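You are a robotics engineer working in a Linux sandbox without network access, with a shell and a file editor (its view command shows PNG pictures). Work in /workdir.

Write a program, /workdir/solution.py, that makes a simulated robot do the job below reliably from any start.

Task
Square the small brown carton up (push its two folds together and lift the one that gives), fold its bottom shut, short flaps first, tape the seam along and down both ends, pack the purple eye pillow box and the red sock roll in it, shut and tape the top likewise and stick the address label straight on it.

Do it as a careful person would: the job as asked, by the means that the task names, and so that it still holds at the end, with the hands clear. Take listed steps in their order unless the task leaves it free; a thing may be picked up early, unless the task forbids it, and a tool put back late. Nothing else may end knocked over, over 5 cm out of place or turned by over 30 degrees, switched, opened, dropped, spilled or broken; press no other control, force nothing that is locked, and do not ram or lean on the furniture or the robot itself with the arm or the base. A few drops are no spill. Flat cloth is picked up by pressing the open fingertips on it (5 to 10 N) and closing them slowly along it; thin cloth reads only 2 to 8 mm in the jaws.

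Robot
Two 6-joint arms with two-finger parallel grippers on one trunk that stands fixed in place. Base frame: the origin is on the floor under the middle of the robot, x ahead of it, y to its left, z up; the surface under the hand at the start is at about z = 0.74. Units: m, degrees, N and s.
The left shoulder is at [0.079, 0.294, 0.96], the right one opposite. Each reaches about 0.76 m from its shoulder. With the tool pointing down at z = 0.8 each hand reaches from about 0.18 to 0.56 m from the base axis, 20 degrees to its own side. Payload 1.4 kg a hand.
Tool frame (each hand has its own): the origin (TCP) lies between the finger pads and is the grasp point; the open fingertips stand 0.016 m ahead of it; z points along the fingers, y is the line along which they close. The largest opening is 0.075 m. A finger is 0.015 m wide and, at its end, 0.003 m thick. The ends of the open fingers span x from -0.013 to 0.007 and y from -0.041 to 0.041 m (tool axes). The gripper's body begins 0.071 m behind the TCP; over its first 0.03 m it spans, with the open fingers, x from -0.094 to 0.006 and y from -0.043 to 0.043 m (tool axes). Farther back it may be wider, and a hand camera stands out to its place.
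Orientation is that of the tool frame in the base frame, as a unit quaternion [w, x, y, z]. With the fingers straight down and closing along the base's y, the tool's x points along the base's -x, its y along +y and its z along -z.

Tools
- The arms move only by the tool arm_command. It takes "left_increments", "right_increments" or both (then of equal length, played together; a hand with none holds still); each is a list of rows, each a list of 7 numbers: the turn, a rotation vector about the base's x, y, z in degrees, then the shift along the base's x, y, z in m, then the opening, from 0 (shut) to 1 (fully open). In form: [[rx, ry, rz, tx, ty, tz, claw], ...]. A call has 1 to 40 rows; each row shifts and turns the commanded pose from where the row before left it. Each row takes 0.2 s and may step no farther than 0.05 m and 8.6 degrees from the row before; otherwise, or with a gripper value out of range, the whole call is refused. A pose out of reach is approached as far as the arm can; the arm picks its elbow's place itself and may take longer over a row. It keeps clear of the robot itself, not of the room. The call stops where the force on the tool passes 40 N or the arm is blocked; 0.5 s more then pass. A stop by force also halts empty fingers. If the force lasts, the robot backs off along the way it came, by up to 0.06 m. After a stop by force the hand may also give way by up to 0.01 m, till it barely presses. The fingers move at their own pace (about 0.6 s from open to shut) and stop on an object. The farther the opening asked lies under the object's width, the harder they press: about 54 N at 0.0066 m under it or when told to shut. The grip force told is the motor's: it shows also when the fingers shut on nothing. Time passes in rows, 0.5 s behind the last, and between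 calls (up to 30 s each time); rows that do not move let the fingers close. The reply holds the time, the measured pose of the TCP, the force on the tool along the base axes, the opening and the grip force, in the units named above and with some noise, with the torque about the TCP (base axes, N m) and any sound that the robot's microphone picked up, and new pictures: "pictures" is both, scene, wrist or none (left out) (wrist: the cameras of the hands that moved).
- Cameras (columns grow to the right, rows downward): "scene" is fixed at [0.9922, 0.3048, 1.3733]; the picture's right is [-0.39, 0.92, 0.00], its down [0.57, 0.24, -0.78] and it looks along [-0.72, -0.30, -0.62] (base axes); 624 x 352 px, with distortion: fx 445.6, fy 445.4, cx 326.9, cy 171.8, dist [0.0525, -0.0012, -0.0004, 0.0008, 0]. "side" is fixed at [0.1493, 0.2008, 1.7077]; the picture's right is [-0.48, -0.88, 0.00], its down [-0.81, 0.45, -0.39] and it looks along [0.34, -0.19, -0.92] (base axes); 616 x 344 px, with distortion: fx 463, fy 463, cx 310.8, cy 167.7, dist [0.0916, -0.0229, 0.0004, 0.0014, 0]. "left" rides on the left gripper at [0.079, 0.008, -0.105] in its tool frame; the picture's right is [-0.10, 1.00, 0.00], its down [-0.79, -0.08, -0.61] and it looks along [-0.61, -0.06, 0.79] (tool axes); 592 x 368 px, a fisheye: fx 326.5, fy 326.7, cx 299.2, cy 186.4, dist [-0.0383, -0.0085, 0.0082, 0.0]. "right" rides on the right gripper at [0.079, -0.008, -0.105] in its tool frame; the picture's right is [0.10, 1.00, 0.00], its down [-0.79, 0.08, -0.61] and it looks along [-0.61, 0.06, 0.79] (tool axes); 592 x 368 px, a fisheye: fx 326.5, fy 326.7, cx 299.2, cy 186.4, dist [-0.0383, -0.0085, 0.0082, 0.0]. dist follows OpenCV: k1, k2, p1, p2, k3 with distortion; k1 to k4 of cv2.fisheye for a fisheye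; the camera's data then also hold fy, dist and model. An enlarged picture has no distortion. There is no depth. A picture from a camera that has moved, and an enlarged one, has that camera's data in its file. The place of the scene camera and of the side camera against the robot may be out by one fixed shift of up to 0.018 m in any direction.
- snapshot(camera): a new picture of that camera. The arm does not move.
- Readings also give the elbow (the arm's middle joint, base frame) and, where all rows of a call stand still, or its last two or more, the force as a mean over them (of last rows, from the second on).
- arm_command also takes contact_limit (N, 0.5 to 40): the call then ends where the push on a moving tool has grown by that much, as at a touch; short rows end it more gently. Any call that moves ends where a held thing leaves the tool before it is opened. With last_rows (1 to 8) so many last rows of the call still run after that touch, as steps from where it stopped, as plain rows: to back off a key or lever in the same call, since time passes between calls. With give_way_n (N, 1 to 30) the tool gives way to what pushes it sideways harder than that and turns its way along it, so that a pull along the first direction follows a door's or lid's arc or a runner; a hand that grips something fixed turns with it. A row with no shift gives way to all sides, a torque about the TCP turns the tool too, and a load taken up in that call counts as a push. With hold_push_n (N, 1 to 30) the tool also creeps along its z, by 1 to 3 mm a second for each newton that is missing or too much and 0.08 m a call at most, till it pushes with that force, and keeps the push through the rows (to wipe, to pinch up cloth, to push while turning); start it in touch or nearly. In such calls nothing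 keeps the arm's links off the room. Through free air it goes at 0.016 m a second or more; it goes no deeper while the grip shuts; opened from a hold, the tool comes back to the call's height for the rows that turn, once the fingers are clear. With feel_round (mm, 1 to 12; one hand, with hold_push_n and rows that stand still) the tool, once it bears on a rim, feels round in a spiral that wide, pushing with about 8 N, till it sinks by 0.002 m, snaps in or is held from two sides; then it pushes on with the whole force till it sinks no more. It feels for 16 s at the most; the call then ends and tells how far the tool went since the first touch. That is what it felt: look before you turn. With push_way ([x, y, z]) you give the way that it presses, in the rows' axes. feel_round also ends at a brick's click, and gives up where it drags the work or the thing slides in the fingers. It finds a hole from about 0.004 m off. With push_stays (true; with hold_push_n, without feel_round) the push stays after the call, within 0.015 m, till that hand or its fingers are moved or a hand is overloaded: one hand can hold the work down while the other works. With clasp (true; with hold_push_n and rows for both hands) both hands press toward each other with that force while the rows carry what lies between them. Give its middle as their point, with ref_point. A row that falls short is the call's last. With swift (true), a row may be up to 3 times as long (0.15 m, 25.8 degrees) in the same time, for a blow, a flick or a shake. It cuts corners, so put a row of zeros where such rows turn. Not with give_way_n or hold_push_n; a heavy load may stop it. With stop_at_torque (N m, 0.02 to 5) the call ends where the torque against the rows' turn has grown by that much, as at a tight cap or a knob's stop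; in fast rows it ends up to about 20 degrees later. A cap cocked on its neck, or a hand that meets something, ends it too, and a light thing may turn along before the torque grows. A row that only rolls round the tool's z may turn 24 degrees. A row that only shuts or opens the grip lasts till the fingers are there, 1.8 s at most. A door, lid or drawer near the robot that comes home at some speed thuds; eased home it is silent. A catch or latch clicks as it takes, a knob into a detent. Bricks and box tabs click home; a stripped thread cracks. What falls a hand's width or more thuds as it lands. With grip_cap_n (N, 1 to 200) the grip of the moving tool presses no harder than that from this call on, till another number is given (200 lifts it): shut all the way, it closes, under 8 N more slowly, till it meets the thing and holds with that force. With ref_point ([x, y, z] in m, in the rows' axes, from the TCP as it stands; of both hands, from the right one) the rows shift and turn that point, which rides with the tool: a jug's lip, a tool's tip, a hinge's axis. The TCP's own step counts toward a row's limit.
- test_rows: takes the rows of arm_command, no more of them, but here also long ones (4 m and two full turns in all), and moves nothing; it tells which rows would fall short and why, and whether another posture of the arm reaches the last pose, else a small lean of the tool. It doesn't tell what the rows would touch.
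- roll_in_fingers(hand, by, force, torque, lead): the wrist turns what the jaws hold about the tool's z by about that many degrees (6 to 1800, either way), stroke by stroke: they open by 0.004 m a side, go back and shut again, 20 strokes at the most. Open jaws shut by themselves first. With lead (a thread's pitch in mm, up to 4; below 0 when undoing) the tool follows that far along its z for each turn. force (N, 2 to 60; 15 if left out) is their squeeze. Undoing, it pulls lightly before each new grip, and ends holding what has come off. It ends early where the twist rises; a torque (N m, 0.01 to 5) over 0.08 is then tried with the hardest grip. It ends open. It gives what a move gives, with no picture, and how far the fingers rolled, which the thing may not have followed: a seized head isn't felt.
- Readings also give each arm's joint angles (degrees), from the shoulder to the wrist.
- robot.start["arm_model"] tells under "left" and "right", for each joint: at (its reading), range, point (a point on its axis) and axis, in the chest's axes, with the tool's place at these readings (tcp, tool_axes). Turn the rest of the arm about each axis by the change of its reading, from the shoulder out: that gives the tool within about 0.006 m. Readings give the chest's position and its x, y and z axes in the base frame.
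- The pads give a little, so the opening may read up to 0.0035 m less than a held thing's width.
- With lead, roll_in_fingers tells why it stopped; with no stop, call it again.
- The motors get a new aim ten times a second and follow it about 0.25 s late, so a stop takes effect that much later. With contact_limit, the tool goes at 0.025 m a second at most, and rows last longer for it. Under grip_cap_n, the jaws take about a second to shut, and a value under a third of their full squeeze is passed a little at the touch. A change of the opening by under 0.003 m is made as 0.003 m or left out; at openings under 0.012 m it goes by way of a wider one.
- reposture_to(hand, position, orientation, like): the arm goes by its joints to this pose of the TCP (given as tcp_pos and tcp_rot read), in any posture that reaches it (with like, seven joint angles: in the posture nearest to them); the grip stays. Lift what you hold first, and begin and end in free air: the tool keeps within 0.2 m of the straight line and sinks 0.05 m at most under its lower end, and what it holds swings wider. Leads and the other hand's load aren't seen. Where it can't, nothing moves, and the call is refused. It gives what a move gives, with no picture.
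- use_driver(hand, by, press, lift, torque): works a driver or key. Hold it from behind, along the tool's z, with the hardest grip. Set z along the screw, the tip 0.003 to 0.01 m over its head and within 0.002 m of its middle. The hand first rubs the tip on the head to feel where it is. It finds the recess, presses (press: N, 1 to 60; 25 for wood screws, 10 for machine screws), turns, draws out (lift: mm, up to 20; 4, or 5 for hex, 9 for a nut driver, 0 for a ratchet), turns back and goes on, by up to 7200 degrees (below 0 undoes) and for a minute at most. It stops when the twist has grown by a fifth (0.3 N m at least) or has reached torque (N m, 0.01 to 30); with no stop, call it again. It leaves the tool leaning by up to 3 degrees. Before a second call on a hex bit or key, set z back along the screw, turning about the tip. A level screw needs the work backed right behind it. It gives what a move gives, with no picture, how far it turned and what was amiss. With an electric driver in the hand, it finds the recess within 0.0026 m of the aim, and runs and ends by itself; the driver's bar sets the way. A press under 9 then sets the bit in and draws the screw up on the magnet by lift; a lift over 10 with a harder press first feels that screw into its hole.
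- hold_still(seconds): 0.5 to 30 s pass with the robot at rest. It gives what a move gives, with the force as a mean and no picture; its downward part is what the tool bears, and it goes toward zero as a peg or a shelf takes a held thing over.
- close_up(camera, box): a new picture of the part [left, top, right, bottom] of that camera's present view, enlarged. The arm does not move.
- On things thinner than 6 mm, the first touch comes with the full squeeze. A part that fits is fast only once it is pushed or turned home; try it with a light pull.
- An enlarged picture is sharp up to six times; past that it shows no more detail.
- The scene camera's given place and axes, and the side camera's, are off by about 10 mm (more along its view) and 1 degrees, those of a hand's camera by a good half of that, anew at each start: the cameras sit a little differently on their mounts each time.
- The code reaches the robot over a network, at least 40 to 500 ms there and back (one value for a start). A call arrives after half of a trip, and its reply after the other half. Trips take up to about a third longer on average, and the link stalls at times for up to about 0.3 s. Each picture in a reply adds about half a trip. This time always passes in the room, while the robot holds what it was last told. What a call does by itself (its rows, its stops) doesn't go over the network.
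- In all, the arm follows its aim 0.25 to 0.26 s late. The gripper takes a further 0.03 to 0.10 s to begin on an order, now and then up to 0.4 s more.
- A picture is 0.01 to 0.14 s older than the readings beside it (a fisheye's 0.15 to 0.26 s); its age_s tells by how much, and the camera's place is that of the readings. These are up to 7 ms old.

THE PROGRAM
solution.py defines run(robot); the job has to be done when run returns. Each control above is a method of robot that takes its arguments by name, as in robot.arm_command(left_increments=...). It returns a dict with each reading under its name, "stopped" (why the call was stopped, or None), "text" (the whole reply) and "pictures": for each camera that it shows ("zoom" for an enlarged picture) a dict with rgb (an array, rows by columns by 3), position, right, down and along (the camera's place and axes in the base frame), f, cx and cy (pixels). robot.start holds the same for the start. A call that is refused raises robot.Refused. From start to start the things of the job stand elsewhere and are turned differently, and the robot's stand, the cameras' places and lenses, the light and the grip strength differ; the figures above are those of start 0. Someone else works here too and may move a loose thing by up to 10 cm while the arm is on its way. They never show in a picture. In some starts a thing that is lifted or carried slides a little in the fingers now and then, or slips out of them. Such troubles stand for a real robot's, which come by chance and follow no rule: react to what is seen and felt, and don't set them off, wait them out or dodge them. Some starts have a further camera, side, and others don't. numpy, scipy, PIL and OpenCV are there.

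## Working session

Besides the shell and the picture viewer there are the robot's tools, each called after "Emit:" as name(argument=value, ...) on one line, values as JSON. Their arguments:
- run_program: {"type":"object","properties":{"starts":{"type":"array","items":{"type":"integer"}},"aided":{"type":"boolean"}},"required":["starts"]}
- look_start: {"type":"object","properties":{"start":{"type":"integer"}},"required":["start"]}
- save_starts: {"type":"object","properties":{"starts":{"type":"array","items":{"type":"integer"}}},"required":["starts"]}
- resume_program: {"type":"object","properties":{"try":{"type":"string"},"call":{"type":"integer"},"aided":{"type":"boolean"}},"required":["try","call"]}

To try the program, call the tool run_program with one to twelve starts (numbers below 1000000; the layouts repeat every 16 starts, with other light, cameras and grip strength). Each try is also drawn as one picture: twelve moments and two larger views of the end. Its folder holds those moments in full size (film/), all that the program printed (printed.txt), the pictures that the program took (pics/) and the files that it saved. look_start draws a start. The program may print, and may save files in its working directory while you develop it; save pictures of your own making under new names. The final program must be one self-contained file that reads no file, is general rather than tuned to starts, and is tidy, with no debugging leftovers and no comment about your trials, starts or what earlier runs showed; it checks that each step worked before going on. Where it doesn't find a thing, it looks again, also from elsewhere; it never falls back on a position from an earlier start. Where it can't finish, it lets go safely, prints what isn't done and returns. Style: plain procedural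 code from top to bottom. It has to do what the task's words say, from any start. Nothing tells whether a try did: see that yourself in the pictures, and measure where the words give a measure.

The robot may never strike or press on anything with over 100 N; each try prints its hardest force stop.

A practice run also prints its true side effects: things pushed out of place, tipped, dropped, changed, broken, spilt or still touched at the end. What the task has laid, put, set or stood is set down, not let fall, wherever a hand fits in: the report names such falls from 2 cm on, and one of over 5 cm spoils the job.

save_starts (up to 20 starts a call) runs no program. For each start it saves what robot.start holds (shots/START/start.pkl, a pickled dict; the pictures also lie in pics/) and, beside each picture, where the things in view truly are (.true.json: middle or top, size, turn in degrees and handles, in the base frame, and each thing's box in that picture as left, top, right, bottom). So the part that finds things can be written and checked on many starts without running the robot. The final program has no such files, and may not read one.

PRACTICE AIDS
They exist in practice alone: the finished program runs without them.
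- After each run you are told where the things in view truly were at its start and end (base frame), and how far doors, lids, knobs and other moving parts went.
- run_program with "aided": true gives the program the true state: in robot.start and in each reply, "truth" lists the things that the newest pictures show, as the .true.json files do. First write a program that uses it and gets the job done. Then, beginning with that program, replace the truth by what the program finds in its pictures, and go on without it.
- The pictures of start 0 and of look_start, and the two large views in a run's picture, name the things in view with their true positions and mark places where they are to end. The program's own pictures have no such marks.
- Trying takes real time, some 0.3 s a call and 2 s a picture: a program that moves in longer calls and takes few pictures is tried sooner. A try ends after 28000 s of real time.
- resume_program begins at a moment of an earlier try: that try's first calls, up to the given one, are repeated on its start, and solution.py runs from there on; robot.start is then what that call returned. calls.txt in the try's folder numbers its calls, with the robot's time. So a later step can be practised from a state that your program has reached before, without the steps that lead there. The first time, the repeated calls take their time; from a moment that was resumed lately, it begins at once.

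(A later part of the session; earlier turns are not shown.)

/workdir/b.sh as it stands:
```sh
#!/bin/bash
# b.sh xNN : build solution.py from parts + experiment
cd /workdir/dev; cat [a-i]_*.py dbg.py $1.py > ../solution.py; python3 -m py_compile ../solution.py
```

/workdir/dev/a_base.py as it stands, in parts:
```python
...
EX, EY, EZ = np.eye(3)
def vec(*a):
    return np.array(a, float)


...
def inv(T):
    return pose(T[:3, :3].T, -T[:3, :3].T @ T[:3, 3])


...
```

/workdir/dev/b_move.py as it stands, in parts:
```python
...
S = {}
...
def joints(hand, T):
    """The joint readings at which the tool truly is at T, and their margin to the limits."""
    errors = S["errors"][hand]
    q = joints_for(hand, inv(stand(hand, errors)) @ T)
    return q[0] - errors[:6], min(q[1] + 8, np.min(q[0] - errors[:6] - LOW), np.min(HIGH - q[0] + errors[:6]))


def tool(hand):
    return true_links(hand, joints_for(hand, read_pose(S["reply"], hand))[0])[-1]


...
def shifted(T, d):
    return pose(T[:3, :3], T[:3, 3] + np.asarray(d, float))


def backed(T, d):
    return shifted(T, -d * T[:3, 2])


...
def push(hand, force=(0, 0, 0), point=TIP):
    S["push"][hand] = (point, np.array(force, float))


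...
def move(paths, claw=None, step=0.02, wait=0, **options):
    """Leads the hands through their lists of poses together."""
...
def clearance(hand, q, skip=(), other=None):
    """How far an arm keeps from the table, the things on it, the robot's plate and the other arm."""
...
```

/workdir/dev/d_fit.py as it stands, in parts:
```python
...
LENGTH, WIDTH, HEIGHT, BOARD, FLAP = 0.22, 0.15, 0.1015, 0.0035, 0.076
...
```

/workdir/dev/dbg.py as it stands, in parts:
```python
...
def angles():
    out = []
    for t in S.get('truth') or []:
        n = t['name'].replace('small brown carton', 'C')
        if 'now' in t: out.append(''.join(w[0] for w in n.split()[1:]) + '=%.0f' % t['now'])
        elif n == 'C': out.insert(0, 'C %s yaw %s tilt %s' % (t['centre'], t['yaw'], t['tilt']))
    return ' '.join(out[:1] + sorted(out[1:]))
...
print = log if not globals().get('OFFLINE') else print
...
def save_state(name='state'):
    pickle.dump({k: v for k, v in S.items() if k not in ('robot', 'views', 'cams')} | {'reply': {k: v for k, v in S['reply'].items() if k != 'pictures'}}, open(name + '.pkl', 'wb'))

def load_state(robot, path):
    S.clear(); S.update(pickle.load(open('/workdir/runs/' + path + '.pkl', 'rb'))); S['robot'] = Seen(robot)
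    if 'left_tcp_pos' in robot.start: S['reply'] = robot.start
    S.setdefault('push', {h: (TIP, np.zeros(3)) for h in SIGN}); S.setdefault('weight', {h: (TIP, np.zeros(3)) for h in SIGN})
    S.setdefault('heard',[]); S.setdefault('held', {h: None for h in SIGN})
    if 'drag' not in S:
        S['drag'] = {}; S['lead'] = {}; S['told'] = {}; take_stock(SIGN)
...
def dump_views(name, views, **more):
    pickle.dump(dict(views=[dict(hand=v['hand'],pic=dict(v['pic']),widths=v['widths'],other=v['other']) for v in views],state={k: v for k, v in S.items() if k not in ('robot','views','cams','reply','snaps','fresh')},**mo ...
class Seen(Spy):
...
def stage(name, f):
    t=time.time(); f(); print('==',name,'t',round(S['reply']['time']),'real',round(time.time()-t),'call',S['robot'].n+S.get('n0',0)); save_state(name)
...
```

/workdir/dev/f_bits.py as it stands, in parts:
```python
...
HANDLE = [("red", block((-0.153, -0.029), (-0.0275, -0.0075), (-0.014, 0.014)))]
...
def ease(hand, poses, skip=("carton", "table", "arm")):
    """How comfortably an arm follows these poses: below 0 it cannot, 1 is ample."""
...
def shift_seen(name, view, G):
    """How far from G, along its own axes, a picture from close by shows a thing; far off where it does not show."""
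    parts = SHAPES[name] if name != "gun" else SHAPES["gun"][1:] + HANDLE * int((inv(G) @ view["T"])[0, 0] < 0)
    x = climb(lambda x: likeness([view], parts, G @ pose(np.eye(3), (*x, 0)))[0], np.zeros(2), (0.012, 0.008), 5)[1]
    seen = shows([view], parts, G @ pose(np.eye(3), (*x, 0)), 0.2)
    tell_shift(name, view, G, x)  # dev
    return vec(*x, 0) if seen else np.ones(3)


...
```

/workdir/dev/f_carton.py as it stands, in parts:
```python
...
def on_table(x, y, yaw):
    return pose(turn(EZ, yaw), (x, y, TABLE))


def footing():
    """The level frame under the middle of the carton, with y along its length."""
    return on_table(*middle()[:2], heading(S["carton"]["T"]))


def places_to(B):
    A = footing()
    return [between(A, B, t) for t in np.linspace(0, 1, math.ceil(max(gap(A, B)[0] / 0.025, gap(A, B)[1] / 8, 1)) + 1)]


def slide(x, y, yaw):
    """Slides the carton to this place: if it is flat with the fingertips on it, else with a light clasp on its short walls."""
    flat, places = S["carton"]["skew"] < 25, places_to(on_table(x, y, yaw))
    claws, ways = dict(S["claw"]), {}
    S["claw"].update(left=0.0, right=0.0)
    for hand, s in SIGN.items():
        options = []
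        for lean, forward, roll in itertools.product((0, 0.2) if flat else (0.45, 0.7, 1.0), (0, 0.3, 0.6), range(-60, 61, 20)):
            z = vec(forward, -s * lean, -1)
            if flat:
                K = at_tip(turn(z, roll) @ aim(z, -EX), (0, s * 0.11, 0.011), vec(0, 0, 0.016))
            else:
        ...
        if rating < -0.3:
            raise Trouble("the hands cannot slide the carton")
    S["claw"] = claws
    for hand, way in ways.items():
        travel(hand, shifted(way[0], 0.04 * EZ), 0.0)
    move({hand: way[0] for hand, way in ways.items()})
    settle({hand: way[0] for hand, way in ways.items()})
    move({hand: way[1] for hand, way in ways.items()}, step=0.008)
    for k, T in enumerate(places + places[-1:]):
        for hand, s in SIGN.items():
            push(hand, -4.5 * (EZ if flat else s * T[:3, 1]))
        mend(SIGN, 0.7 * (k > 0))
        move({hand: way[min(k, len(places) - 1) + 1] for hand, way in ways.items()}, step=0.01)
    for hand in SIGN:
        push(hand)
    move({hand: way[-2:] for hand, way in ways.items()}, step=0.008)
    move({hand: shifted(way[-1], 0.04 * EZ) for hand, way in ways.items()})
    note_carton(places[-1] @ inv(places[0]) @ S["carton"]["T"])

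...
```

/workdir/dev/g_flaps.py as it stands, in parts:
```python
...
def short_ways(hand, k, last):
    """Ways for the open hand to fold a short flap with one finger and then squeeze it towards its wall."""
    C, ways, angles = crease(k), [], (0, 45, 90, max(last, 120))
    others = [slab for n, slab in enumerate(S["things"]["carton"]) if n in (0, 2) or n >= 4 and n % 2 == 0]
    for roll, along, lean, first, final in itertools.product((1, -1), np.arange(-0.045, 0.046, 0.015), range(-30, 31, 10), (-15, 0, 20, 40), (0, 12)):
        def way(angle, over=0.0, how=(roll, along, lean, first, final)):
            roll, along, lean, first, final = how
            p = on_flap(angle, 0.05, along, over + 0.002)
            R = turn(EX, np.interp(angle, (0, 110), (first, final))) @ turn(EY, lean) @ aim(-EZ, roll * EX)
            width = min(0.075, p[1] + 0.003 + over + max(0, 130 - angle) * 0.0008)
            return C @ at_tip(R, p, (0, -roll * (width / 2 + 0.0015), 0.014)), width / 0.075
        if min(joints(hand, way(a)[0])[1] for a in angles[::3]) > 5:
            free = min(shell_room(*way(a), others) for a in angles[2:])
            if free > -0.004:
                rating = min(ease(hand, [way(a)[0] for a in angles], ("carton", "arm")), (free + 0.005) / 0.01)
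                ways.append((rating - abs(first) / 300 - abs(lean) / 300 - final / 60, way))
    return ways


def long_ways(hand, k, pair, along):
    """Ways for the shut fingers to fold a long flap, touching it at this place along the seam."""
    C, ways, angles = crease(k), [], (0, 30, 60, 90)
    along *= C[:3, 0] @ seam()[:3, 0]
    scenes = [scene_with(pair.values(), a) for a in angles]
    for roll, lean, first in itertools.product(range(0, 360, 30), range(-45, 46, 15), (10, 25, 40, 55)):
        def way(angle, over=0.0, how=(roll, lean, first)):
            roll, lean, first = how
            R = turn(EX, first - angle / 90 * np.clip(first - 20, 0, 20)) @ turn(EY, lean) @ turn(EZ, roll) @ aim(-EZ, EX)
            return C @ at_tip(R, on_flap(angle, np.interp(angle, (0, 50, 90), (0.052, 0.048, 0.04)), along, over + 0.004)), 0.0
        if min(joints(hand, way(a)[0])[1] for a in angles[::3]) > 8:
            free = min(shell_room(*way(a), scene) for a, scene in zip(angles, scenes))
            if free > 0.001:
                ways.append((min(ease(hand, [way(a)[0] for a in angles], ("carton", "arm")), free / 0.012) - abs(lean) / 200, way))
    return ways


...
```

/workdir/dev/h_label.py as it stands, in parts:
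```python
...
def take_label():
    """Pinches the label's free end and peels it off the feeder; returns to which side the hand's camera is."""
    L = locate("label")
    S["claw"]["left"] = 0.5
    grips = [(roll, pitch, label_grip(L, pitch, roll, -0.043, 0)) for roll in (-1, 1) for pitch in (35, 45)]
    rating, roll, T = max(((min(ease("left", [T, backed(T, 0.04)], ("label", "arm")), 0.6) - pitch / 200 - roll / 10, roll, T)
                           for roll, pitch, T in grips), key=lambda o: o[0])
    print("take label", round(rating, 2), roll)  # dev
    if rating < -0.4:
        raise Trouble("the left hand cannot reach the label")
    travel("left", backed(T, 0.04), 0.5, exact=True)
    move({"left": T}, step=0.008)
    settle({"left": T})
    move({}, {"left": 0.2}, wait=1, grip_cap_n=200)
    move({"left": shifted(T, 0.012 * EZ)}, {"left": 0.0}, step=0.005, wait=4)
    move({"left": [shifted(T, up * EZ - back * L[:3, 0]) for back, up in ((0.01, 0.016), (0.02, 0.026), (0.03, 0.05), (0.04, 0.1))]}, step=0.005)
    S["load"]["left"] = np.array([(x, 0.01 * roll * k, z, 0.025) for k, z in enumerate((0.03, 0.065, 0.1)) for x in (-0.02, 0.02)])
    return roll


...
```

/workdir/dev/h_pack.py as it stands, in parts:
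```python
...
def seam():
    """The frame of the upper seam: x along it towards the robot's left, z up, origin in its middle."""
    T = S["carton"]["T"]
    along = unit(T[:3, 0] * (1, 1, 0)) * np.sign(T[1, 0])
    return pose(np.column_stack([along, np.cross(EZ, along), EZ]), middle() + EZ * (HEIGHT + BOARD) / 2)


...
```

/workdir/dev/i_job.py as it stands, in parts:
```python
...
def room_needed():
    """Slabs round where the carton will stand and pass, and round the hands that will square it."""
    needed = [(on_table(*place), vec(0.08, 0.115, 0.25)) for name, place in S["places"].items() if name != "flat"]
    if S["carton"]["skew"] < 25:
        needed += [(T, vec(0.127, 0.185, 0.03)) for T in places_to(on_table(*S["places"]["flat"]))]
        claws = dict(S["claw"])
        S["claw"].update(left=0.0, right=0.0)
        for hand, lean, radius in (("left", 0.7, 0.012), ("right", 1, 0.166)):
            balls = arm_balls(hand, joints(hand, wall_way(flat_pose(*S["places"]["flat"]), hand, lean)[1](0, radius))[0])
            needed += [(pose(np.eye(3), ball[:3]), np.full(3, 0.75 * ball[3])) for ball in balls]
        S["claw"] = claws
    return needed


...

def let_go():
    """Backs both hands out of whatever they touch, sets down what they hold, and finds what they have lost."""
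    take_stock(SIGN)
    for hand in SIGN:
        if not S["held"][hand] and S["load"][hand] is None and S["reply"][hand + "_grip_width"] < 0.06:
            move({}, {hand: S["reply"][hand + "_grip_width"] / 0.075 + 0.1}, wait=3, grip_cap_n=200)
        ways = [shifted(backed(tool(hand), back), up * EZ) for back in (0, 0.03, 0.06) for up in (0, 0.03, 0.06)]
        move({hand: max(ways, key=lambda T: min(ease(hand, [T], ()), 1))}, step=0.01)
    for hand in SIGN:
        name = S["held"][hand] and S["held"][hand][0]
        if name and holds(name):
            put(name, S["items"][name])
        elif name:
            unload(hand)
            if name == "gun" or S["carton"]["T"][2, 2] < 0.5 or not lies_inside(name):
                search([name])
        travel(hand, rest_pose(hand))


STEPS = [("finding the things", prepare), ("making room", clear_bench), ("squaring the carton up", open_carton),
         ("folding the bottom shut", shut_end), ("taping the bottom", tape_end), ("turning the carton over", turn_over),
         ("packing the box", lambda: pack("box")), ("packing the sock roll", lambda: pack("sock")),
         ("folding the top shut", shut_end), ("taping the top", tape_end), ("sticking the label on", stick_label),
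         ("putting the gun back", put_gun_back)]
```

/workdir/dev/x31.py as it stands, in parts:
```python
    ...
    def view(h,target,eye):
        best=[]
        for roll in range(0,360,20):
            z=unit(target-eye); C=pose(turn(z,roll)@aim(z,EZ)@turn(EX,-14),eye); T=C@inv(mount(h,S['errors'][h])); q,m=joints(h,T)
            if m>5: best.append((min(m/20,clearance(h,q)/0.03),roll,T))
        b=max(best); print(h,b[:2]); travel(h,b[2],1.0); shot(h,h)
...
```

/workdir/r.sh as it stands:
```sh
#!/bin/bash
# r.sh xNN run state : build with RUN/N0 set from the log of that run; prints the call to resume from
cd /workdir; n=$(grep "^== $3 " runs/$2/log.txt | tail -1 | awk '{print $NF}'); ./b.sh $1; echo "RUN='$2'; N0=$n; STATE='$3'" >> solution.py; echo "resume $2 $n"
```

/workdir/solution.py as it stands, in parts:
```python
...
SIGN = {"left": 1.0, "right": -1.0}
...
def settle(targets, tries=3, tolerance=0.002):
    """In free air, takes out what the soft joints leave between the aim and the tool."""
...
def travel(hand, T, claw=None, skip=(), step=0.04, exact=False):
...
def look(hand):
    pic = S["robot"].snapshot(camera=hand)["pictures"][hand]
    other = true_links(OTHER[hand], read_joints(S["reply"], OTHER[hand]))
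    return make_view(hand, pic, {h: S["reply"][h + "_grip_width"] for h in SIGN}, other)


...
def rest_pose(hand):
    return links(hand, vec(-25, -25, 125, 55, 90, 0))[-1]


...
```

View /tmp/a.png

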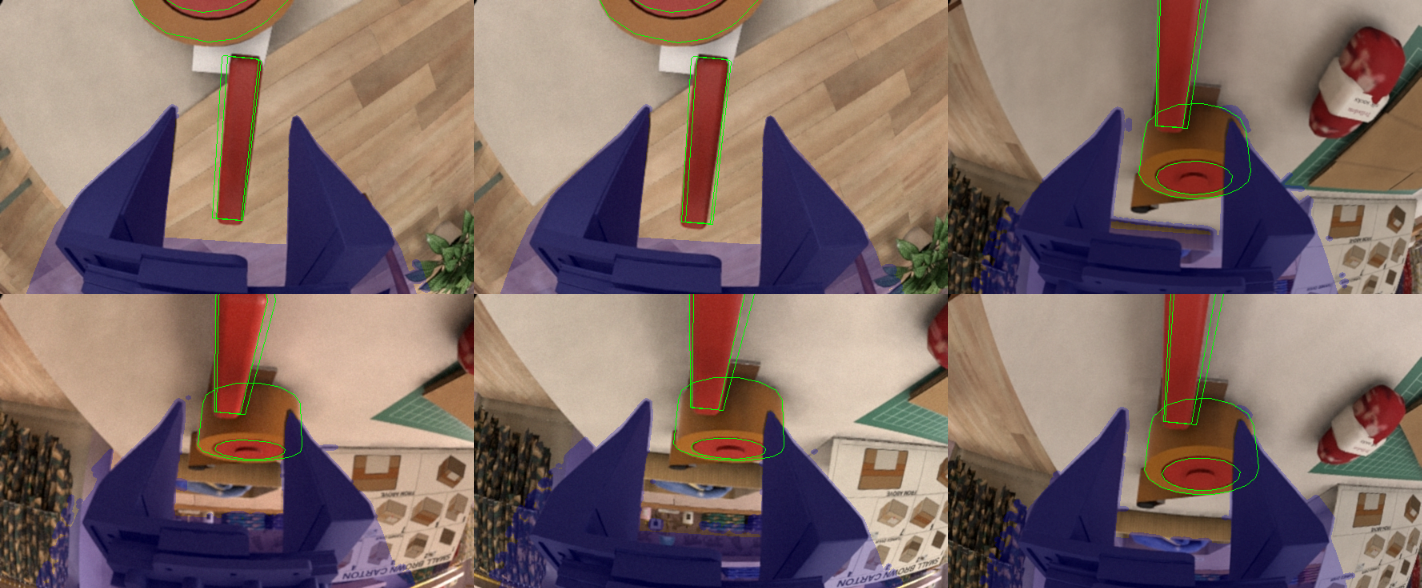

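```bash
cd /workdir; python3 - <<'E'
import re
def sub(f,a,b,n=1):
    s=open(f).read(); assert s.count(a)>=1,(f,a); open(f,'w').write(s.replace(a,b) if n==0 else s.replace(a,b,n))
sub('dev/f_bits.py','''SHAPES["gun"][1:] + HANDLE * int((inv(G) @ view["T"])[0, 0] < 0)''','''SHAPES["gun"][2:] + HANDLE''')
sub('dev/f_carton.py','''def places_to(B):
    A = footing()
    return''','''def places_between(A, B):
    return''')
sub('dev/f_carton.py','''    """Slides the carton to this place: if it is flat with the fingertips on it, else with a light clasp on its short walls."""
    flat, places = S["carton"]["skew"] < 25, places_to(on_table(x, y, yaw))
''','''    """Slides the carton to this place: if it is flat with the fingertips on it, else with a clasp on its short walls.

    It goes the last part of the way along its length, which lines it up between the fingers.
    """
    flat, taped, A, B = S["carton"]["skew"] < 25, S["carton"]["flaps"][0] > 89, footing(), on_table(x, y, yaw)
    corner = shifted(B, math.copysign(0.03 * taped, (A - B)[:3, 3] @ B[:3, 1]) * B[:3, 1])
    places = places_between(A, corner) + places_between(corner, B)[1:]
''')
sub('dev/f_carton.py','''push(hand, -4.5 * (EZ if flat else s * T[:3, 1]))''','''push(hand, -(7.5 if taped else 4.5) * (EZ if flat else s * T[:3, 1]))''')
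sub('dev/f_carton.py','''for k, T in enumerate(places + places[-1:]):''','''for k, T in enumerate(places + places[-1:]):''')
sub('dev/i_job.py','places_to(on_table(*S["places"]["flat"]))','places_between(footing(), on_table(*S["places"]["flat"]))')
sub('dev/g_flaps.py','''        if min(joints(hand, way(a)[0])[1] for a in angles[::3]) > 5:''','''        if min(joints(hand, way(*stage)[0])[1] for stage in ((0, 0.022), (angles[-1], 0), (60, 0.02))) > 5:''')
sub('dev/g_flaps.py','''        if min(joints(hand, way(a)[0])[1] for a in angles[::3]) > 8:''','''        if min(joints(hand, way(*stage)[0])[1] for stage in ((0, 0.02), (90, 0), (40, 0.02))) > 6:''')
sub('dev/i_job.py','''        ways = [shifted(backed(tool(hand), back), up * EZ) for back in (0, 0.03, 0.06) for up in (0, 0.03, 0.06)]
        move({hand: max(ways, key=lambda T: min(ease(hand, [T], ()), 1))}, step=0.01)
''','''        for back, up in ((0.02, 0), (0.02, 0.01), (0, 0.03), (0, 0.03), (0, 0.03)):
            T = shifted(backed(S["goal"][hand], back), up * EZ)
            if T[2, 3] < 1.04 and joints(hand, T)[1] > 3 and clearance(hand, joints(hand, T)[0], ("carton", "table")) > -0.01:
                move({hand: T}, step=0.01)
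    if "carton" in S and abs(S["carton"]["T"][2, 2]) > 0.5:
        S["things"]["carton"] = S["things"]["carton"][:12] + [(shifted(seam(), FLAP / 2 * EZ), vec(LENGTH, WIDTH, FLAP) / 2)]
''')
E
grep -n 'S\["things"\]\["carton"\]\|things\["carton"\]' dev/[a-i]_*.py | cut -c1-170; grep -h "^==" runs/078_start34/log.txt runs/083_start34/log.txt runs/087_start34/log.txt runs/090_start34/log.txt; ./r.sh x50 090_start34 shut2
```

```text
dev/f_carton.py:8:    S["things"]["carton"] = carton_slabs(carton["T"], carton["skew"], carton["flaps"])
dev/f_carton.py:131:    S["things"]["carton"] = [slab for n, slab in enumerate(things["carton"]) if n != 4 + k]
dev/f_carton.py:194:    return np.mean([slab[0][:3, 3] for slab in S["things"]["carton"][:4]], 0)
dev/g_flaps.py:62:    others = [slab for n, slab in enumerate(S["things"]["carton"]) if n in (0, 2) or n >= 4 and n % 2 == 0]
dev/i_job.py:87:        S["things"]["carton"] = S["things"]["carton"][:12] + [(shifted(seam(), FLAP / 2 * EZ), vec(LENGTH, WIDTH, FLAP) / 2)]
== planned t 82 real 1 call 42
== cleared t 135 real 71 call 76
== flat t 190 real 68 call 113
== square t 285 real 119 call 160
== stood t 316 real 32 call 174
== short t 360 real 45 call 202
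== long t 390 real 33 call 225
== tape1 t 548 real 288 call 326
== turned t 647 real 121 call 376
== box t 698 real 59 call 408
== sock t 764 real 79 call 454
== shut2 t 968 real 173 call 599
resume 090_start34 599
```

Emit:
resume_program(try="090_start34", call=599, aided=true)

```text
start 34: the program ran to its end; ended at 1255 s after 194 calls; force stops 0; side effects: none; picture: runs/092_start34/film.png
truly, at the start (base frame, m): small brown carton middle [0.379, 0.129, 0.742], turned -89.0 degrees; purple eye pillow box middle [0.356, 0.342, 0.758], turned 92.0 degrees; small brown carton inside top [0.334, 0.128, 0.818], turned -89.0 degrees; red sock roll middle [0.371, -0.178, 0.76], turned -87.0 degrees; address label middle [0.499, 0.44, 0.815], turned -105.0 degrees; small brown carton back bottom flap middle [0.292, -0.022, 0.751], turned to 0.0 degrees (shut 90.0, open 0.0); small brown carton back wall middle [0.381, -0.021, 0.751], turned to 178.0 degrees (shut 90.0, open 0.0); small brown carton left bottom flap middle [0.294, 0.163, 0.748], turned to 0.0 degrees (shut 90.0, open 0.0); small brown carton front bottom flap middle [0.29, 0.128, 0.742], turned to 0.0 degrees (shut 90.0, open 0.0); small brown carton right wall middle [0.381, -0.056, 0.744], turned to 2.0 degrees (shut 90.0, open 0.0); small brown carton left wall middle [0.379, 0.164, 0.748], turned to 2.0 degrees (shut 90.0, open 0.0); label feeder middle [0.525, 0.433, 0.777], turned -105.0 degrees; small brown carton left top flap middle [0.464, 0.165, 0.748], turned to 0.0 degrees (shut 90.0, open 0.0); small brown carton back top flap middle [0.47, -0.02, 0.751], turned to 0.0 degrees (shut 90.0, open 0.0); small brown carton front top flap middle [0.468,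 0.13, 0.742], turned to 0.0 degrees (shut 90.0, open 0.0)
truly, at the end (base frame, m): small brown carton middle [0.482, -0.08, 0.792], turned -54.0 degrees; address label middle [0.39, -0.15, 0.845], turned -144.0 degrees; small brown carton back wall middle [0.357, -0.169, 0.792], turned to 89.8 degrees (shut 90.0, open 0.0); small brown carton back top flap middle [0.388, -0.147, 0.843], turned to 90.2 degrees (shut 90.0, open 0.0); small brown carton right top flap middle [0.463, -0.184, 0.839], turned to 89.9 degrees (shut 90.0, open 0.0); label feeder middle [0.525, 0.433, 0.777], turned -105.0 degrees; small brown carton right wall middle [0.485, -0.215, 0.792], turned to 90.2 degrees (shut 90.0, open 0.0); red tape gun middle [0.524, -0.484, 0.769], turned 52.0 degrees; small brown carton back bottom flap middle [0.388, -0.147, 0.742], turned to 90.0 degrees (shut 90.0, open 0.0); small brown carton left top flap middle [0.376, -0.065, 0.839], turned to 89.9 degrees (shut 90.0, open 0.0); small brown carton front top flap middle [0.451, -0.102, 0.843], turned to 90.2 degrees (shut 90.0, open 0.0); small brown carton left wall middle [0.354, -0.034, 0.792], turned to 90.2 degrees (shut 90.0, open 0.0)
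truly, parts that move: small brown carton back bottom flap turns from 90 (shut) to 0 (open) degrees: 0 at the start, 0 to 90 on the way, 90 at the end; small brown carton back wall turns from 90 (shut) to 0 (open) degrees: 178 at the start, 89.8 to 178 on the way, 89.8 at the end; small brown carton left bottom flap turns from 90 (shut) to 0 (open) degrees: 0 at the start, 0 to 89.7 on the way, 89.7 at the end; small brown carton front bottom flap turns from 90 (shut) to 0 (open) degrees: 0 at the start, 0 to 90 on the way, 90 at the end; small brown carton right wall turns from 90 (shut) to 0 (open) degrees: 2 at the start, 2 to 90.2 on the way, 90.2 at the end; small brown carton left wall turns from 90 (shut) to 0 (open) degrees: 2 at the start, 2 to 90.2 on the way, 90.2 at the end; small brown carton left top flap turns from 90 (shut) to 0 (open) degrees: 0 at the start, 0 to 90 on the way, 89.9 at the end; small brown carton back top flap turns from 90 (shut) to 0 (open) degrees: 0 at the start, 0 to 90.3 on the way, 90.2 at the end
```

```bash
cd /workdir; cut -c1-220 runs/092_start34/log.txt; ls runs/092_start34 runs/092_start34/film | tr '\n' ' '
```

```text
21 see t 971 mid [0.443 0.007 0.792] hd 48.3 sk 90.0 sh 0.80 [51 90 42 90] | off [2 0 0] 0.2 sk 90 [53 87 40 87]
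  slide left 0.28
  slide right 0.69
22 see t 1011 mid [ 0.423 -0.123  0.792] hd 37.1 sk 90.0 sh 0.74 [51 90 42 90] | off [ 0 -2  0] 0.5 sk 90 [53 87 40 87]
tape 0.65 -50 52 [0.69 1.03 1.04 0.71]
gun [ 0.536 -0.472] 53 0.70/0.98 off [ 6 -5  0] 2.1 tilt 0
   shift 7 gun [-4.  4.] 0.86/0.40 [-6.  5.  0.]
   shift 8 gun [-3.  4.] 0.86/0.37 [-6.  5.  0.]
took gun 0.59 0.0218 [-5.  0.  4.]
  slid gun [-1.   0.  -3.5] 0.0218
[ 0.124 -0.046 52.    -4.     0.   ] roller [127.  -1. -44.] g 52 F [ 4. -1. -1.] C [ 1. -3. -0.] [90. 90. 90. 90.] slip [1. 2. 1.]
  ! 112 1122.1 heard: snap
heard ['rip', 'rip', 'rip', 'rip', 'rip', 'rip', 'rip', 'rip', 'rip', 'rip', 'rip', 'rip', 'rip', 'rip', 'rip', 'rip', 'rip', 'snap'] (0.124, np.float64(-0.046), 40)
23 see t 1158 mid [ 0.423 -0.124  0.792] hd 35.9 sk 90.0 sh 0.62 [90 90 90 90] | off [-2 -4  0] 0.5 sk 90 [90 90 90 90]
  tape seen ['1.00/1.00', '1.00/1.00', '1.00/1.00', '1.00/1.00', '1.00/1.00', '0.12/1.00'] 0.14389661 0.48437253
== tape2 t 1164 real 377 call 732
24 see t 1170 mid [ 0.423 -0.123  0.792] hd 36.0 sk 90.0 sh 0.62 [90 90 90 90] | off [-2 -3  0] 0.5 sk 90 [90 90 90 90]
label [0.501 0.449] -14 0.68/0.92 off [4 3 0] -0.0 tilt 0
take label 0.53 -1
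label 0.63 [ 0.3937 -0.1441  0.845 ]
25 see t 1243 mid [ 0.423 -0.119  0.792] hd 38.2 sk 90.0 sh 0.61 [90 90 90 90] | off [-1 -1  0] 1.6 sk 90 [90 90 90 90]
label seen [ 3.  -3.  -1.5] True 0.95/0.98
label (array([ 2., -2.,  0.]), -1.4, 0, [0.844, 0.846]) [[-182.0, 97.0, 164.0], [-17.0, -66.0, 132.0]] C [-4. -6. -0.]
== label t 1243 real 132 call 787
gun [ 0.538 -0.475] 55 0.68/0.99 off [ 3 -3  0] 2.4 tilt 0
== back t 1248 real 4 call 790
runs/092_start34: back.pkl calls.txt film film.png label.pkl log.txt pics printed.txt solution.py tape2.pkl v_c21.pkl v_c22.pkl v_c23.pkl v_c24.pkl v_c25.pkl v_h07gun.pkl v_h08gun.pkl v_t1.pkl z_label.png z_tape2.png  runs/092_start34/film: 00_968s.png 01_1019s.png 02_1019s.png 03_1073s.png 04_1073s.png 05_1119s.png 06_1119s.png 07_1181s.png 08_1181s.png 09_1244s.png 10_1244s.png 11_1255s.png 
```

View /workdir/runs/092_start34/film.png

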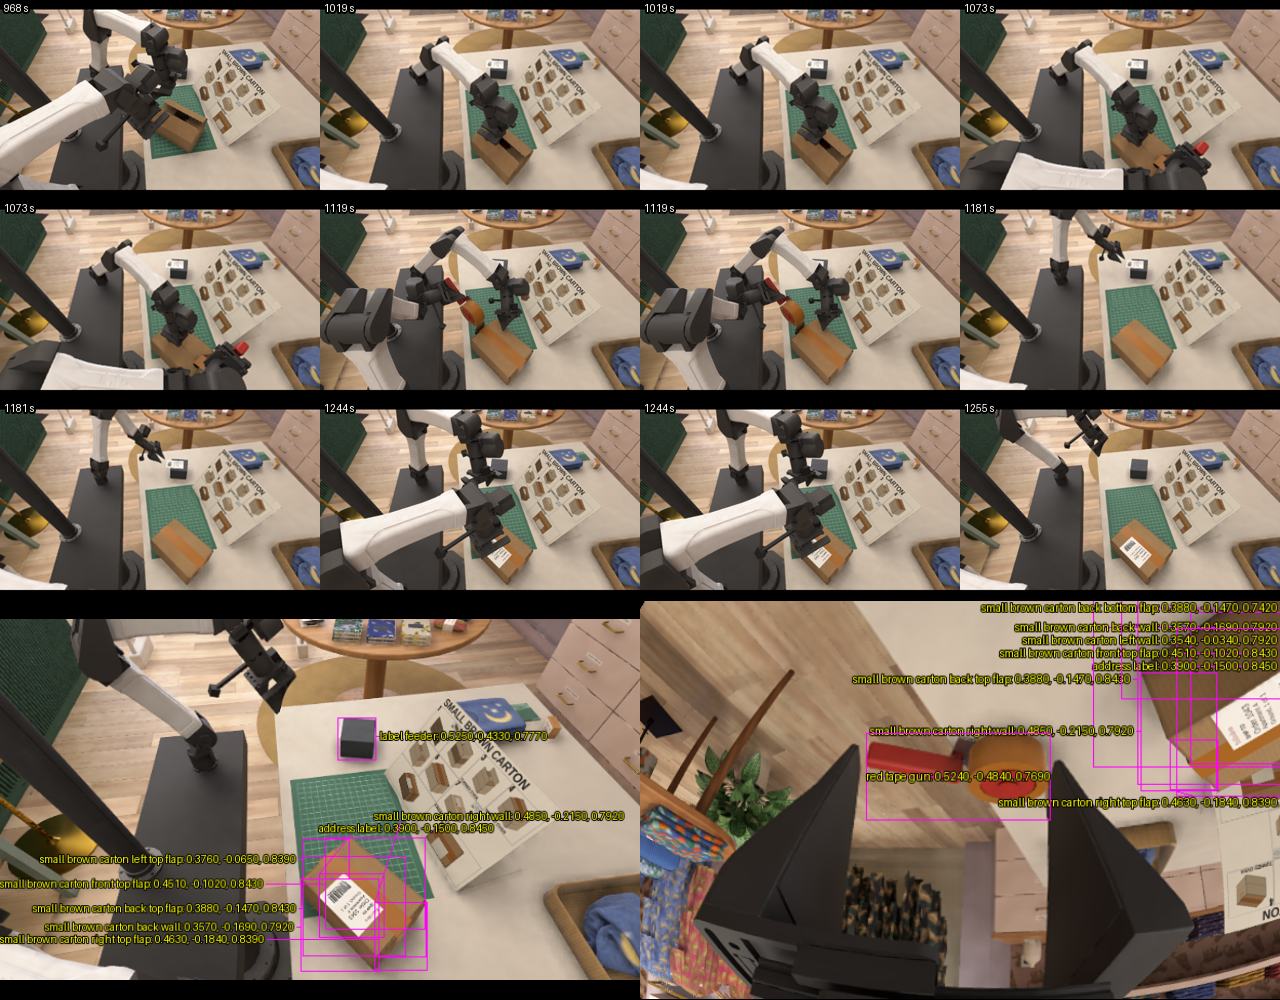

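```bash
cd /workdir; cat >> dev/i_job.py <<'E'


def attempt(step, tries):
    """Does a step, letting go and starting it anew where it goes wrong; returns what went wrong last, or None."""
    for k in range(tries):
        try:
            if k:
                let_go()
            return step()
        except (Trouble, S["robot"].Refused) as trouble:
            why = str(trouble)
            tell_trouble(trouble)  # dev
    return why


def run(robot):
    begin(robot)
    for n, (_, step) in enumerate(STEPS):
        why = attempt(step, 4)
        if why:
            print(f"Not done, as {why}: {', '.join(what for what, _ in STEPS[n:])}.")
            if attempt(let_go, 2) is None and "home" in S:
                attempt(put_gun_back, 1)
            break
    if attempt(withdraw, 3):
        print("Not done: taking the hands away.")
E
python3 - <<'E'
def sub(f,a,b,n=1):
    s=open(f).read(); assert s.count(a)>=1,(f,a); open(f,'w').write(s.replace(a,b) if n==0 else s.replace(a,b,n))
sub('dev/i_job.py','''        travel(hand, rest_pose(hand))


STEPS''','''    withdraw()


STEPS''')
sub('dev/i_job.py','''def let_go():''','''def withdraw():
    for hand in SIGN:
        travel(hand, rest_pose(hand))


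def let_go():''')
sub('dev/h_label.py','''    move({"left": T}, step=0.008)
    settle({"left": T})
''','''    dump_views("l0", [look("left")], G=L)  # dev
    move({"left": T}, step=0.008)
    settle({"left": T})
    dump_views("l1", [look("left")], G=L)  # dev
''')
sub('dev/h_label.py','''    S["load"]["left"] = np.array([(x, 0.01''','''    dump_views("l2", [look("left")], G=L)  # dev
    S["load"]["left"] = np.array([(x, 0.01''')
E
cat >> dev/dbg.py <<'E'
def tell_trouble(e):
    print('RETRY t',round(S['reply']['time']),'call',S['robot'].n+S.get('n0',0),e,[x.name for x in traceback.extract_tb(e.__traceback__)][3:])
    S['nt']=S.get('nt',0)+1; save_state('trouble%d'%S['nt']); print('== trouble%d'%S['nt'],S['robot'].n+S.get('n0',0))
    if globals().get('STOP') and S['nt']>=STOP: raise KeyError('stop')
E
cat > dev/x50.py <<'E'
TAGS='ready clear stood shut1 tape1 turned box sock shut2 tape2 label back'.split()
RUN=None; LAST='back'; STOP=7; FROM=None
_run,_begin=run,begin
def staged(tag,step):
    def f():
        stage(tag,step)
        if tag in ('tape1','tape2','label','sock'):
            Image.fromarray(np.hstack([v['pic']['rgb'] for v in S['views']]+([S['far']] if 'tape' in tag else []))).save(f'z_{tag}.png')
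    return f
def begin(robot):
    if RUN:
        load_state(robot,RUN+'/'+STATE); S['n0']=N0; S['nt']=0; S.setdefault('home',S['items']['gun'])
        if STATE.startswith('trouble'): let_go()
    else: _begin(Seen(robot))
@guarded
def run(robot):
    first=TAGS.index(FROM) if FROM else TAGS.index(dict(long='shut1').get(STATE,STATE))+1 if RUN else 0
    STEPS[:]=[(what,staged(tag,step)) for tag,(what,step) in list(zip(TAGS,STEPS))[first:TAGS.index(LAST)+1]]
    _run(robot)
E
cat > f.sh <<'E'
#!/bin/bash
# f.sh : final build (no dev lines)
cd /workdir/dev; cat [a-i]_*.py | grep -v '  # dev$' > ../solution.py; python3 -m py_compile ../solution.py; wc -l ../solution.py
E
chmod +x f.sh; grep -n "why" dev/[a-h]_*.py | grep -v "# dev" | cut -c1-150; ./b.sh x50
```

```text
dev/b_move.py:133:    """Sends the arms' aims as rows, going on where only the card slid off a finger; returns why it stopped, or None."""
dev/h_tape.py:56:    S["why"] = np.round([first[far][0], across[0], rating, beside[0]], 2)
```

Emit:
run_program(starts=[48,52,54,55], aided=true)

```text
start 48: the program ran to its end; ended at 1197 s after 766 calls; force stops 0; side effects: none; picture: runs/093_start48/film.png
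truly, at the start (base frame, m): small brown carton middle [0.44, 0.015, 0.742], turned -90.0 degrees; purple eye pillow box middle [0.338, 0.28, 0.758], turned -84.0 degrees; small brown carton inside top [0.395, 0.015, 0.818], turned -90.0 degrees; red sock roll middle [0.37, -0.32, 0.76], turned -86.0 degrees; address label middle [0.52, 0.305, 0.815], turned -90.0 degrees; small brown carton left bottom flap middle [0.355, 0.05, 0.748], turned to 0.0 degrees (shut 90.0, open 0.0); small brown carton back bottom flap middle [0.351, -0.135, 0.751], turned to 0.0 degrees (shut 90.0, open 0.0); small brown carton right bottom flap middle [0.355, -0.17, 0.744], turned to -0.0 degrees (shut 90.0, open 0.0); small brown carton left wall middle [0.44, 0.05, 0.748], turned to 2.0 degrees (shut 90.0, open 0.0); label feeder middle [0.546, 0.305, 0.777], turned -90.0 degrees; small brown carton front bottom flap middle [0.351, 0.015, 0.742], turned to 0.0 degrees (shut 90.0, open 0.0); small brown carton back wall middle [0.44, -0.135, 0.751], turned to 178.0 degrees (shut 90.0, open 0.0); small brown carton right wall middle [0.44, -0.17, 0.744], turned to 2.0 degrees (shut 90.0, open 0.0); small brown carton left top flap middle [0.525, 0.05, 0.748], turned to 0.0 degrees (shut 90.0, open 0.0); small brown carton front top flap middle [0.529, 0.015, 0.742], turned to 0.0 degrees (shut 90.0, open 0.0); small brown carton back top flap middle [0.529, -0.135, 0.751], turned to 0.0 degrees (shut 90.0, open 0.0)
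truly, at the end (base frame, m): small brown carton middle [0.487, -0.08, 0.792], turned -57.0 degrees; address label middle [0.392, -0.139, 0.845], turned -147.0 degrees; small brown carton back wall middle [0.36, -0.167, 0.792], turned to 92.1 degrees (shut 90.0, open 0.0); small brown carton back top flap middle [0.392, -0.147, 0.843], turned to 90.3 degrees (shut 90.0, open 0.0); red tape gun middle [0.46, -0.447, 0.769], turned 6.0 degrees; small brown carton right top flap middle [0.462, -0.186, 0.839], turned to 90.0 degrees (shut 90.0, open 0.0); small brown carton right wall middle [0.484, -0.218, 0.792], turned to 87.9 degrees (shut 90.0, open 0.0); label feeder middle [0.546, 0.305, 0.777], turned -90.0 degrees; small brown carton back bottom flap middle [0.392, -0.147, 0.742], turned to 90.0 degrees (shut 90.0, open 0.0); small brown carton front top flap middle [0.455, -0.101, 0.843], turned to 90.2 degrees (shut 90.0, open 0.0); small brown carton left top flap middle [0.385, -0.061, 0.839], turned to 90.0 degrees (shut 90.0, open 0.0); small brown carton left wall middle [0.363, -0.03, 0.792], turned to 87.9 degrees (shut 90.0, open 0.0)
truly, parts that move: small brown carton left bottom flap turns from 90 (shut) to 0 (open) degrees: 0 at the start, 0 to 150.8 on the way, 89.7 at the end; small brown carton back bottom flap turns from 90 (shut) to 0 (open) degrees: 0 at the start, -2.1 to 90.3 on the way, 90 at the end; small brown carton right bottom flap turns from 90 (shut) to 0 (open) degrees: -0 at the start, -0 to 151.8 on the way, 89.7 at the end; small brown carton left wall turns from 90 (shut) to 0 (open) degrees: 2 at the start, 2 to 135 on the way, 87.9 at the end; small brown carton front bottom flap turns from 90 (shut) to 0 (open) degrees: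 0 at the start, -1.4 to 90.3 on the way, 90 at the end; small brown carton back wall turns from 90 (shut) to 0 (open) degrees: 178 at the start, 45 to 178 on the way, 92.1 at the end; small brown carton right wall turns from 90 (shut) to 0 (open) degrees: 2 at the start, 2 to 135 on the way, 87.9 at the end; small brown carton left top flap turns from 90 (shut) to 0 (open) degrees: 0 at the start, 0 to 152.5 on the way, 90 at the end

start 52: the program ran to its end; ended at 1420 s after 745 calls; force stops 0; side effects: none; picture: runs/093_start52/film.png
truly, at the start (base frame, m): small brown carton middle [0.44, 0.015, 0.742], turned -90.0 degrees; purple eye pillow box middle [0.398, 0.298, 0.758], turned -106.0 degrees; small brown carton inside top [0.395, 0.015, 0.818], turned -90.0 degrees; red sock roll middle [0.37, -0.32, 0.76], turned -86.0 degrees; address label middle [0.52, 0.305, 0.815], turned -90.0 degrees; small brown carton back bottom flap middle [0.351, -0.135, 0.751], turned to 0.0 degrees (shut 90.0, open 0.0); small brown carton front bottom flap middle [0.351, 0.015, 0.742], turned to 0.0 degrees (shut 90.0, open 0.0); small brown carton left bottom flap middle [0.355, 0.05, 0.748], turned to 0.0 degrees (shut 90.0, open 0.0); small brown carton back wall middle [0.44, -0.135, 0.751], turned to 178.0 degrees (shut 90.0, open 0.0); small brown carton left wall middle [0.44, 0.05, 0.748], turned to 2.0 degrees (shut 90.0, open 0.0); small brown carton back top flap middle [0.529, -0.135, 0.751], turned to 0.0 degrees (shut 90.0, open 0.0); small brown carton front top flap middle [0.529, 0.015, 0.742], turned to 0.0 degrees (shut 90.0, open 0.0); small brown carton left top flap middle [0.525, 0.05, 0.748], turned to 0.0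 degrees (shut 90.0, open 0.0); label feeder middle [0.546, 0.305, 0.777], turned -90.0 degrees
truly, at the end (base frame, m): small brown carton middle [0.487, -0.085, 0.792], turned -58.0 degrees; address label middle [0.52, 0.305, 0.815], turned -90.0 degrees; small brown carton back wall middle [0.359, -0.171, 0.792], turned to 92.6 degrees (shut 90.0, open 0.0); small brown carton back top flap middle [0.392, -0.151, 0.843], turned to 90.3 degrees (shut 90.0, open 0.0); red tape gun middle [0.454, -0.449, 0.769], turned 7.0 degrees; small brown carton right top flap middle [0.46, -0.191, 0.839], turned to 90.0 degrees (shut 90.0, open 0.0); small brown carton right wall middle [0.482, -0.223, 0.792], turned to 87.4 degrees (shut 90.0, open 0.0); small brown carton back bottom flap middle [0.392, -0.151, 0.742], turned to 90.0 degrees (shut 90.0, open 0.0); label feeder middle [0.546, 0.305, 0.777], turned -90.0 degrees; small brown carton front top flap middle [0.454, -0.105, 0.843], turned to 90.3 degrees (shut 90.0, open 0.0); small brown carton left top flap middle [0.386, -0.064, 0.839], turned to 90.0 degrees (shut 90.0, open 0.0); small brown carton left wall middle [0.364, -0.033, 0.792], turned to 87.4 degrees (shut 90.0, open 0.0)
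truly, parts that move: small brown carton back bottom flap turns from 90 (shut) to 0 (open) degrees: 0 at the start, -1.6 to 90.3 on the way, 90 at the end; small brown carton front bottom flap turns from 90 (shut) to 0 (open) degrees: 0 at the start, 0 to 90.3 on the way, 90 at the end; small brown carton left bottom flap turns from 90 (shut) to 0 (open) degrees: 0 at the start, 0 to 152 on the way, 89.7 at the end; small brown carton back wall turns from 90 (shut) to 0 (open) degrees: 178 at the start, 45 to 178 on the way, 92.6 at the end; small brown carton left wall turns from 90 (shut) to 0 (open) degrees: 2 at the start, 2 to 135 on the way, 87.4 at the end; small brown carton back top flap turns from 90 (shut) to 0 (open) degrees: 0 at the start, -0.9 to 90.3 on the way, 90.3 at the end; small brown carton front top flap turns from 90 (shut) to 0 (open) degrees: 0 at the start, -2.9 to 90.3 on the way, 90.3 at the end; small brown carton left top flap turns from 90 (shut) to 0 (open) degrees: 0 at the start, 0 to 151.3 on the way, 90 at the end

start 54: the program ran to its end; ended at 1000 s after 615 calls; force stops 0; side effects: none; picture: runs/093_start54/film.png
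truly, at the start (base frame, m): small brown carton middle [0.44, 0.065, 0.742], turned -90.0 degrees; purple eye pillow box middle [0.333, 0.355, 0.758], turned 143.0 degrees; small brown carton inside top [0.395, 0.065, 0.818], turned -90.0 degrees; red sock roll middle [0.353, -0.266, 0.76], turned -105.0 degrees; address label middle [0.52, 0.355, 0.815], turned -90.0 degrees; small brown carton back bottom flap middle [0.351, -0.085, 0.751], turned to 0.0 degrees (shut 90.0, open 0.0); small brown carton front bottom flap middle [0.351, 0.065, 0.742], turned to 0.0 degrees (shut 90.0, open 0.0); small brown carton right bottom flap middle [0.355, -0.12, 0.744], turned to -0.0 degrees (shut 90.0, open 0.0); small brown carton left bottom flap middle [0.355, 0.1, 0.748], turned to 0.0 degrees (shut 90.0, open 0.0); small brown carton back wall middle [0.44, -0.085, 0.751], turned to 178.0 degrees (shut 90.0, open 0.0); small brown carton right wall middle [0.44, -0.12, 0.744], turned to 2.0 degrees (shut 90.0, open 0.0); small brown carton left wall middle [0.44, 0.1, 0.748], turned to 2.0 degrees (shut 90.0, open 0.0); label feeder middle [0.546, 0.355, 0.777], turned -90.0 degrees; small brown carton back top flap middle [0.529, -0.085, 0.751], turned to 0.0 degrees (shut 90.0, open 0.0); small brown carton right top flap middle [0.525, -0.12, 0.744], turned to -0.0 degrees (shut 90.0, open 0.0); small brown carton front top flap middle [0.529, 0.065, 0.742], turned to 0.0 degrees (shut 90.0, open 0.0)
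truly, at the end (base frame, m): small brown carton middle [0.551, 0.136, 0.792], turned -44.0 degrees; purple eye pillow box middle [0.474, 0.047, 0.765], turned 46.0 degrees; small brown carton inside top [0.497, 0.081, 0.748], turned -44.0 degrees; red sock roll middle [0.548, 0.078, 0.767], turned -129.0 degrees; address label middle [0.52, 0.355, 0.815], turned -90.0 degrees; red tape gun middle [0.454, -0.4, 0.769], turned 6.0 degrees; small brown carton left wall middle [0.419, 0.158, 0.792], turned to 88.2 degrees (shut 90.0, open 0.0); small brown carton left top flap middle [0.447, 0.132, 0.841], turned to 87.9 degrees (shut 90.0, open 0.0); label feeder middle [0.546, 0.355, 0.777], turned -90.0 degrees; small brown carton left bottom flap middle [0.447, 0.132, 0.746], turned to 89.8 degrees (shut 90.0, open 0.0); small brown carton front top flap middle [0.534, 0.119, 0.873], turned to 39.3 degrees (shut 90.0, open 0.0); small brown carton back top flap middle [0.447, 0.024, 0.881], turned to 1.3 degrees (shut 90.0, open 0.0); small brown carton front bottom flap middle [0.524, 0.109, 0.742], turned to 90.1 degrees (shut 90.0, open 0.0); small brown carton back wall middle [0.447, 0.023, 0.792], turned to 91.8 degrees (shut 90.0, open 0.0)
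truly, parts that move: small brown carton back bottom flap turns from 90 (shut) to 0 (open) degrees: 0 at the start, -2.7 to 90.3 on the way, 90.1 at the end; small brown carton front bottom flap turns from 90 (shut) to 0 (open) degrees: 0 at the start, 0 to 90.3 on the way, 90.1 at the end; small brown carton right bottom flap turns from 90 (shut) to 0 (open) degrees: -0 at the start, -0 to 152 on the way, 89.8 at the end; small brown carton left bottom flap turns from 90 (shut) to 0 (open) degrees: 0 at the start, 0 to 152.2 on the way, 89.8 at the end; small brown carton back wall turns from 90 (shut) to 0 (open) degrees: 178 at the start, 45 to 178 on the way, 91.8 at the end; small brown carton right wall turns from 90 (shut) to 0 (open) degrees: 2 at the start, 2 to 135 on the way, 88.2 at the end; small brown carton left wall turns from 90 (shut) to 0 (open) degrees: 2 at the start, 2 to 135 on the way, 88.2 at the end; small brown carton back top flap turns from 90 (shut) to 0 (open) degrees: 0 at the start, 0 to 9.5 on the way, 1.3 at the end

start 55: the program ran to its end; ended at 948 s after 646 calls; force stops 0; side effects: none; picture: runs/093_start55/film.png
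truly, at the start (base frame, m): purple eye pillow box middle [0.538, 0.474, 0.758], turned 68.0 degrees; small brown carton inside top [0.507, 0.189, 0.818], turned -109.0 degrees; red sock roll middle [0.504, -0.164, 0.76], turned -109.0 degrees; address label middle [0.683, 0.474, 0.815], turned -86.0 degrees; small brown carton right bottom flap middle [0.408, 0.028, 0.744], turned to -0.0 degrees (shut 90.0, open 0.0); small brown carton back bottom flap middle [0.416, 0.062, 0.751], turned to 0.0 degrees (shut 90.0, open 0.0); small brown carton left bottom flap middle [0.48, 0.236, 0.748], turned to 0.0 degrees (shut 90.0, open 0.0); small brown carton front bottom flap middle [0.465, 0.204, 0.742], turned to 0.0 degrees (shut 90.0, open 0.0); small brown carton right wall middle [0.488, 0.0, 0.744], turned to 2.0 degrees (shut 90.0, open 0.0); small brown carton back wall middle [0.499, 0.033, 0.751], turned to 178.0 degrees (shut 90.0, open 0.0); small brown carton left wall middle [0.56, 0.208, 0.748], turned to 2.0 degrees (shut 90.0, open 0.0); small brown carton right top flap middle [0.568, -0.028, 0.744], turned to -0.0 degrees (shut 90.0, open 0.0); small brown carton back top flap middle [0.583, 0.004, 0.751], turned to 0.0 degrees (shut 90.0, open 0.0); small brown carton left top flap middle [0.641, 0.18, 0.748], turned to 0.0 degrees (shut 90.0, open 0.0); small brown carton front top flap middle [0.633, 0.145, 0.742], turned to 0.0 degrees (shut 90.0, open 0.0); label feeder middle [0.709, 0.476, 0.777], turned -86.0 degrees
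truly, at the end (base frame, m): small brown carton middle [0.372, -0.061, 0.866], turned -58.0 degrees; purple eye pillow box middle [0.538, 0.474, 0.758], turned 68.0 degrees; small brown carton inside top [0.437, -0.021, 0.911], turned -58.0 degrees; red sock roll middle [0.416, -0.444, 0.76], turned -138.0 degrees; address label middle [0.683, 0.474, 0.815], turned -86.0 degrees; small brown carton front bottom flap middle [0.398, -0.045, 0.94], turned to 53.2 degrees (shut 90.0, open 0.0); small brown carton right wall middle [0.498, -0.118, 0.866], turned to 87.6 degrees (shut 90.0, open 0.0); small brown carton right bottom flap middle [0.479, -0.085, 0.913], turned to 90.6 degrees (shut 90.0, open 0.0); small brown carton left wall middle [0.38, 0.072, 0.866], turned to 87.6 degrees (shut 90.0, open 0.0); small brown carton front top flap middle [0.372, -0.061, 0.778], turned to 0.2 degrees (shut 90.0, open 0.0); red tape gun middle [0.579, -0.336, 0.769], turned 7.0 degrees; small brown carton left bottom flap middle [0.399, 0.039, 0.913], turned to 90.4 degrees (shut 90.0, open 0.0); small brown carton right top flap middle [0.497, -0.118, 0.782], turned to 0.0 degrees (shut 90.0, open 0.0); small brown carton left top flap middle [0.381, 0.071, 0.782], turned to 1.3 degrees (shut 90.0, open 0.0); small brown carton back bottom flap middle [0.48, -0.001, 0.94], turned to 53.2 degrees (shut 90.0, open 0.0)
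truly, parts that move: small brown carton right bottom flap turns from 90 (shut) to 0 (open) degrees: -0 at the start, -0 to 154.1 on the way, 90.6 at the end; small brown carton back bottom flap turns from 90 (shut) to 0 (open) degrees: 0 at the start, -2.2 to 90.3 on the way, 53.2 at the end; small brown carton left bottom flap turns from 90 (shut) to 0 (open) degrees: 0 at the start, 0 to 154.7 on the way, 90.4 at the end; small brown carton front bottom flap turns from 90 (shut) to 0 (open) degrees: 0 at the start, -1.9 to 90.3 on the way, 53.2 at the end; small brown carton right wall turns from 90 (shut) to 0 (open) degrees: 2 at the start, 2 to 135 on the way, 87.6 at the end; small brown carton back wall turns from 90 (shut) to 0 (open) degrees: 178 at the start, 45 to 178 on the way, 92.4 at the end; small brown carton left wall turns from 90 (shut) to 0 (open) degrees: 2 at the start, 2 to 135 on the way, 87.6 at the end; small brown carton right top flap turns from 90 (shut) to 0 (open) degrees: -0 at the start, -0 to -0 on the way, 0 at the end
```

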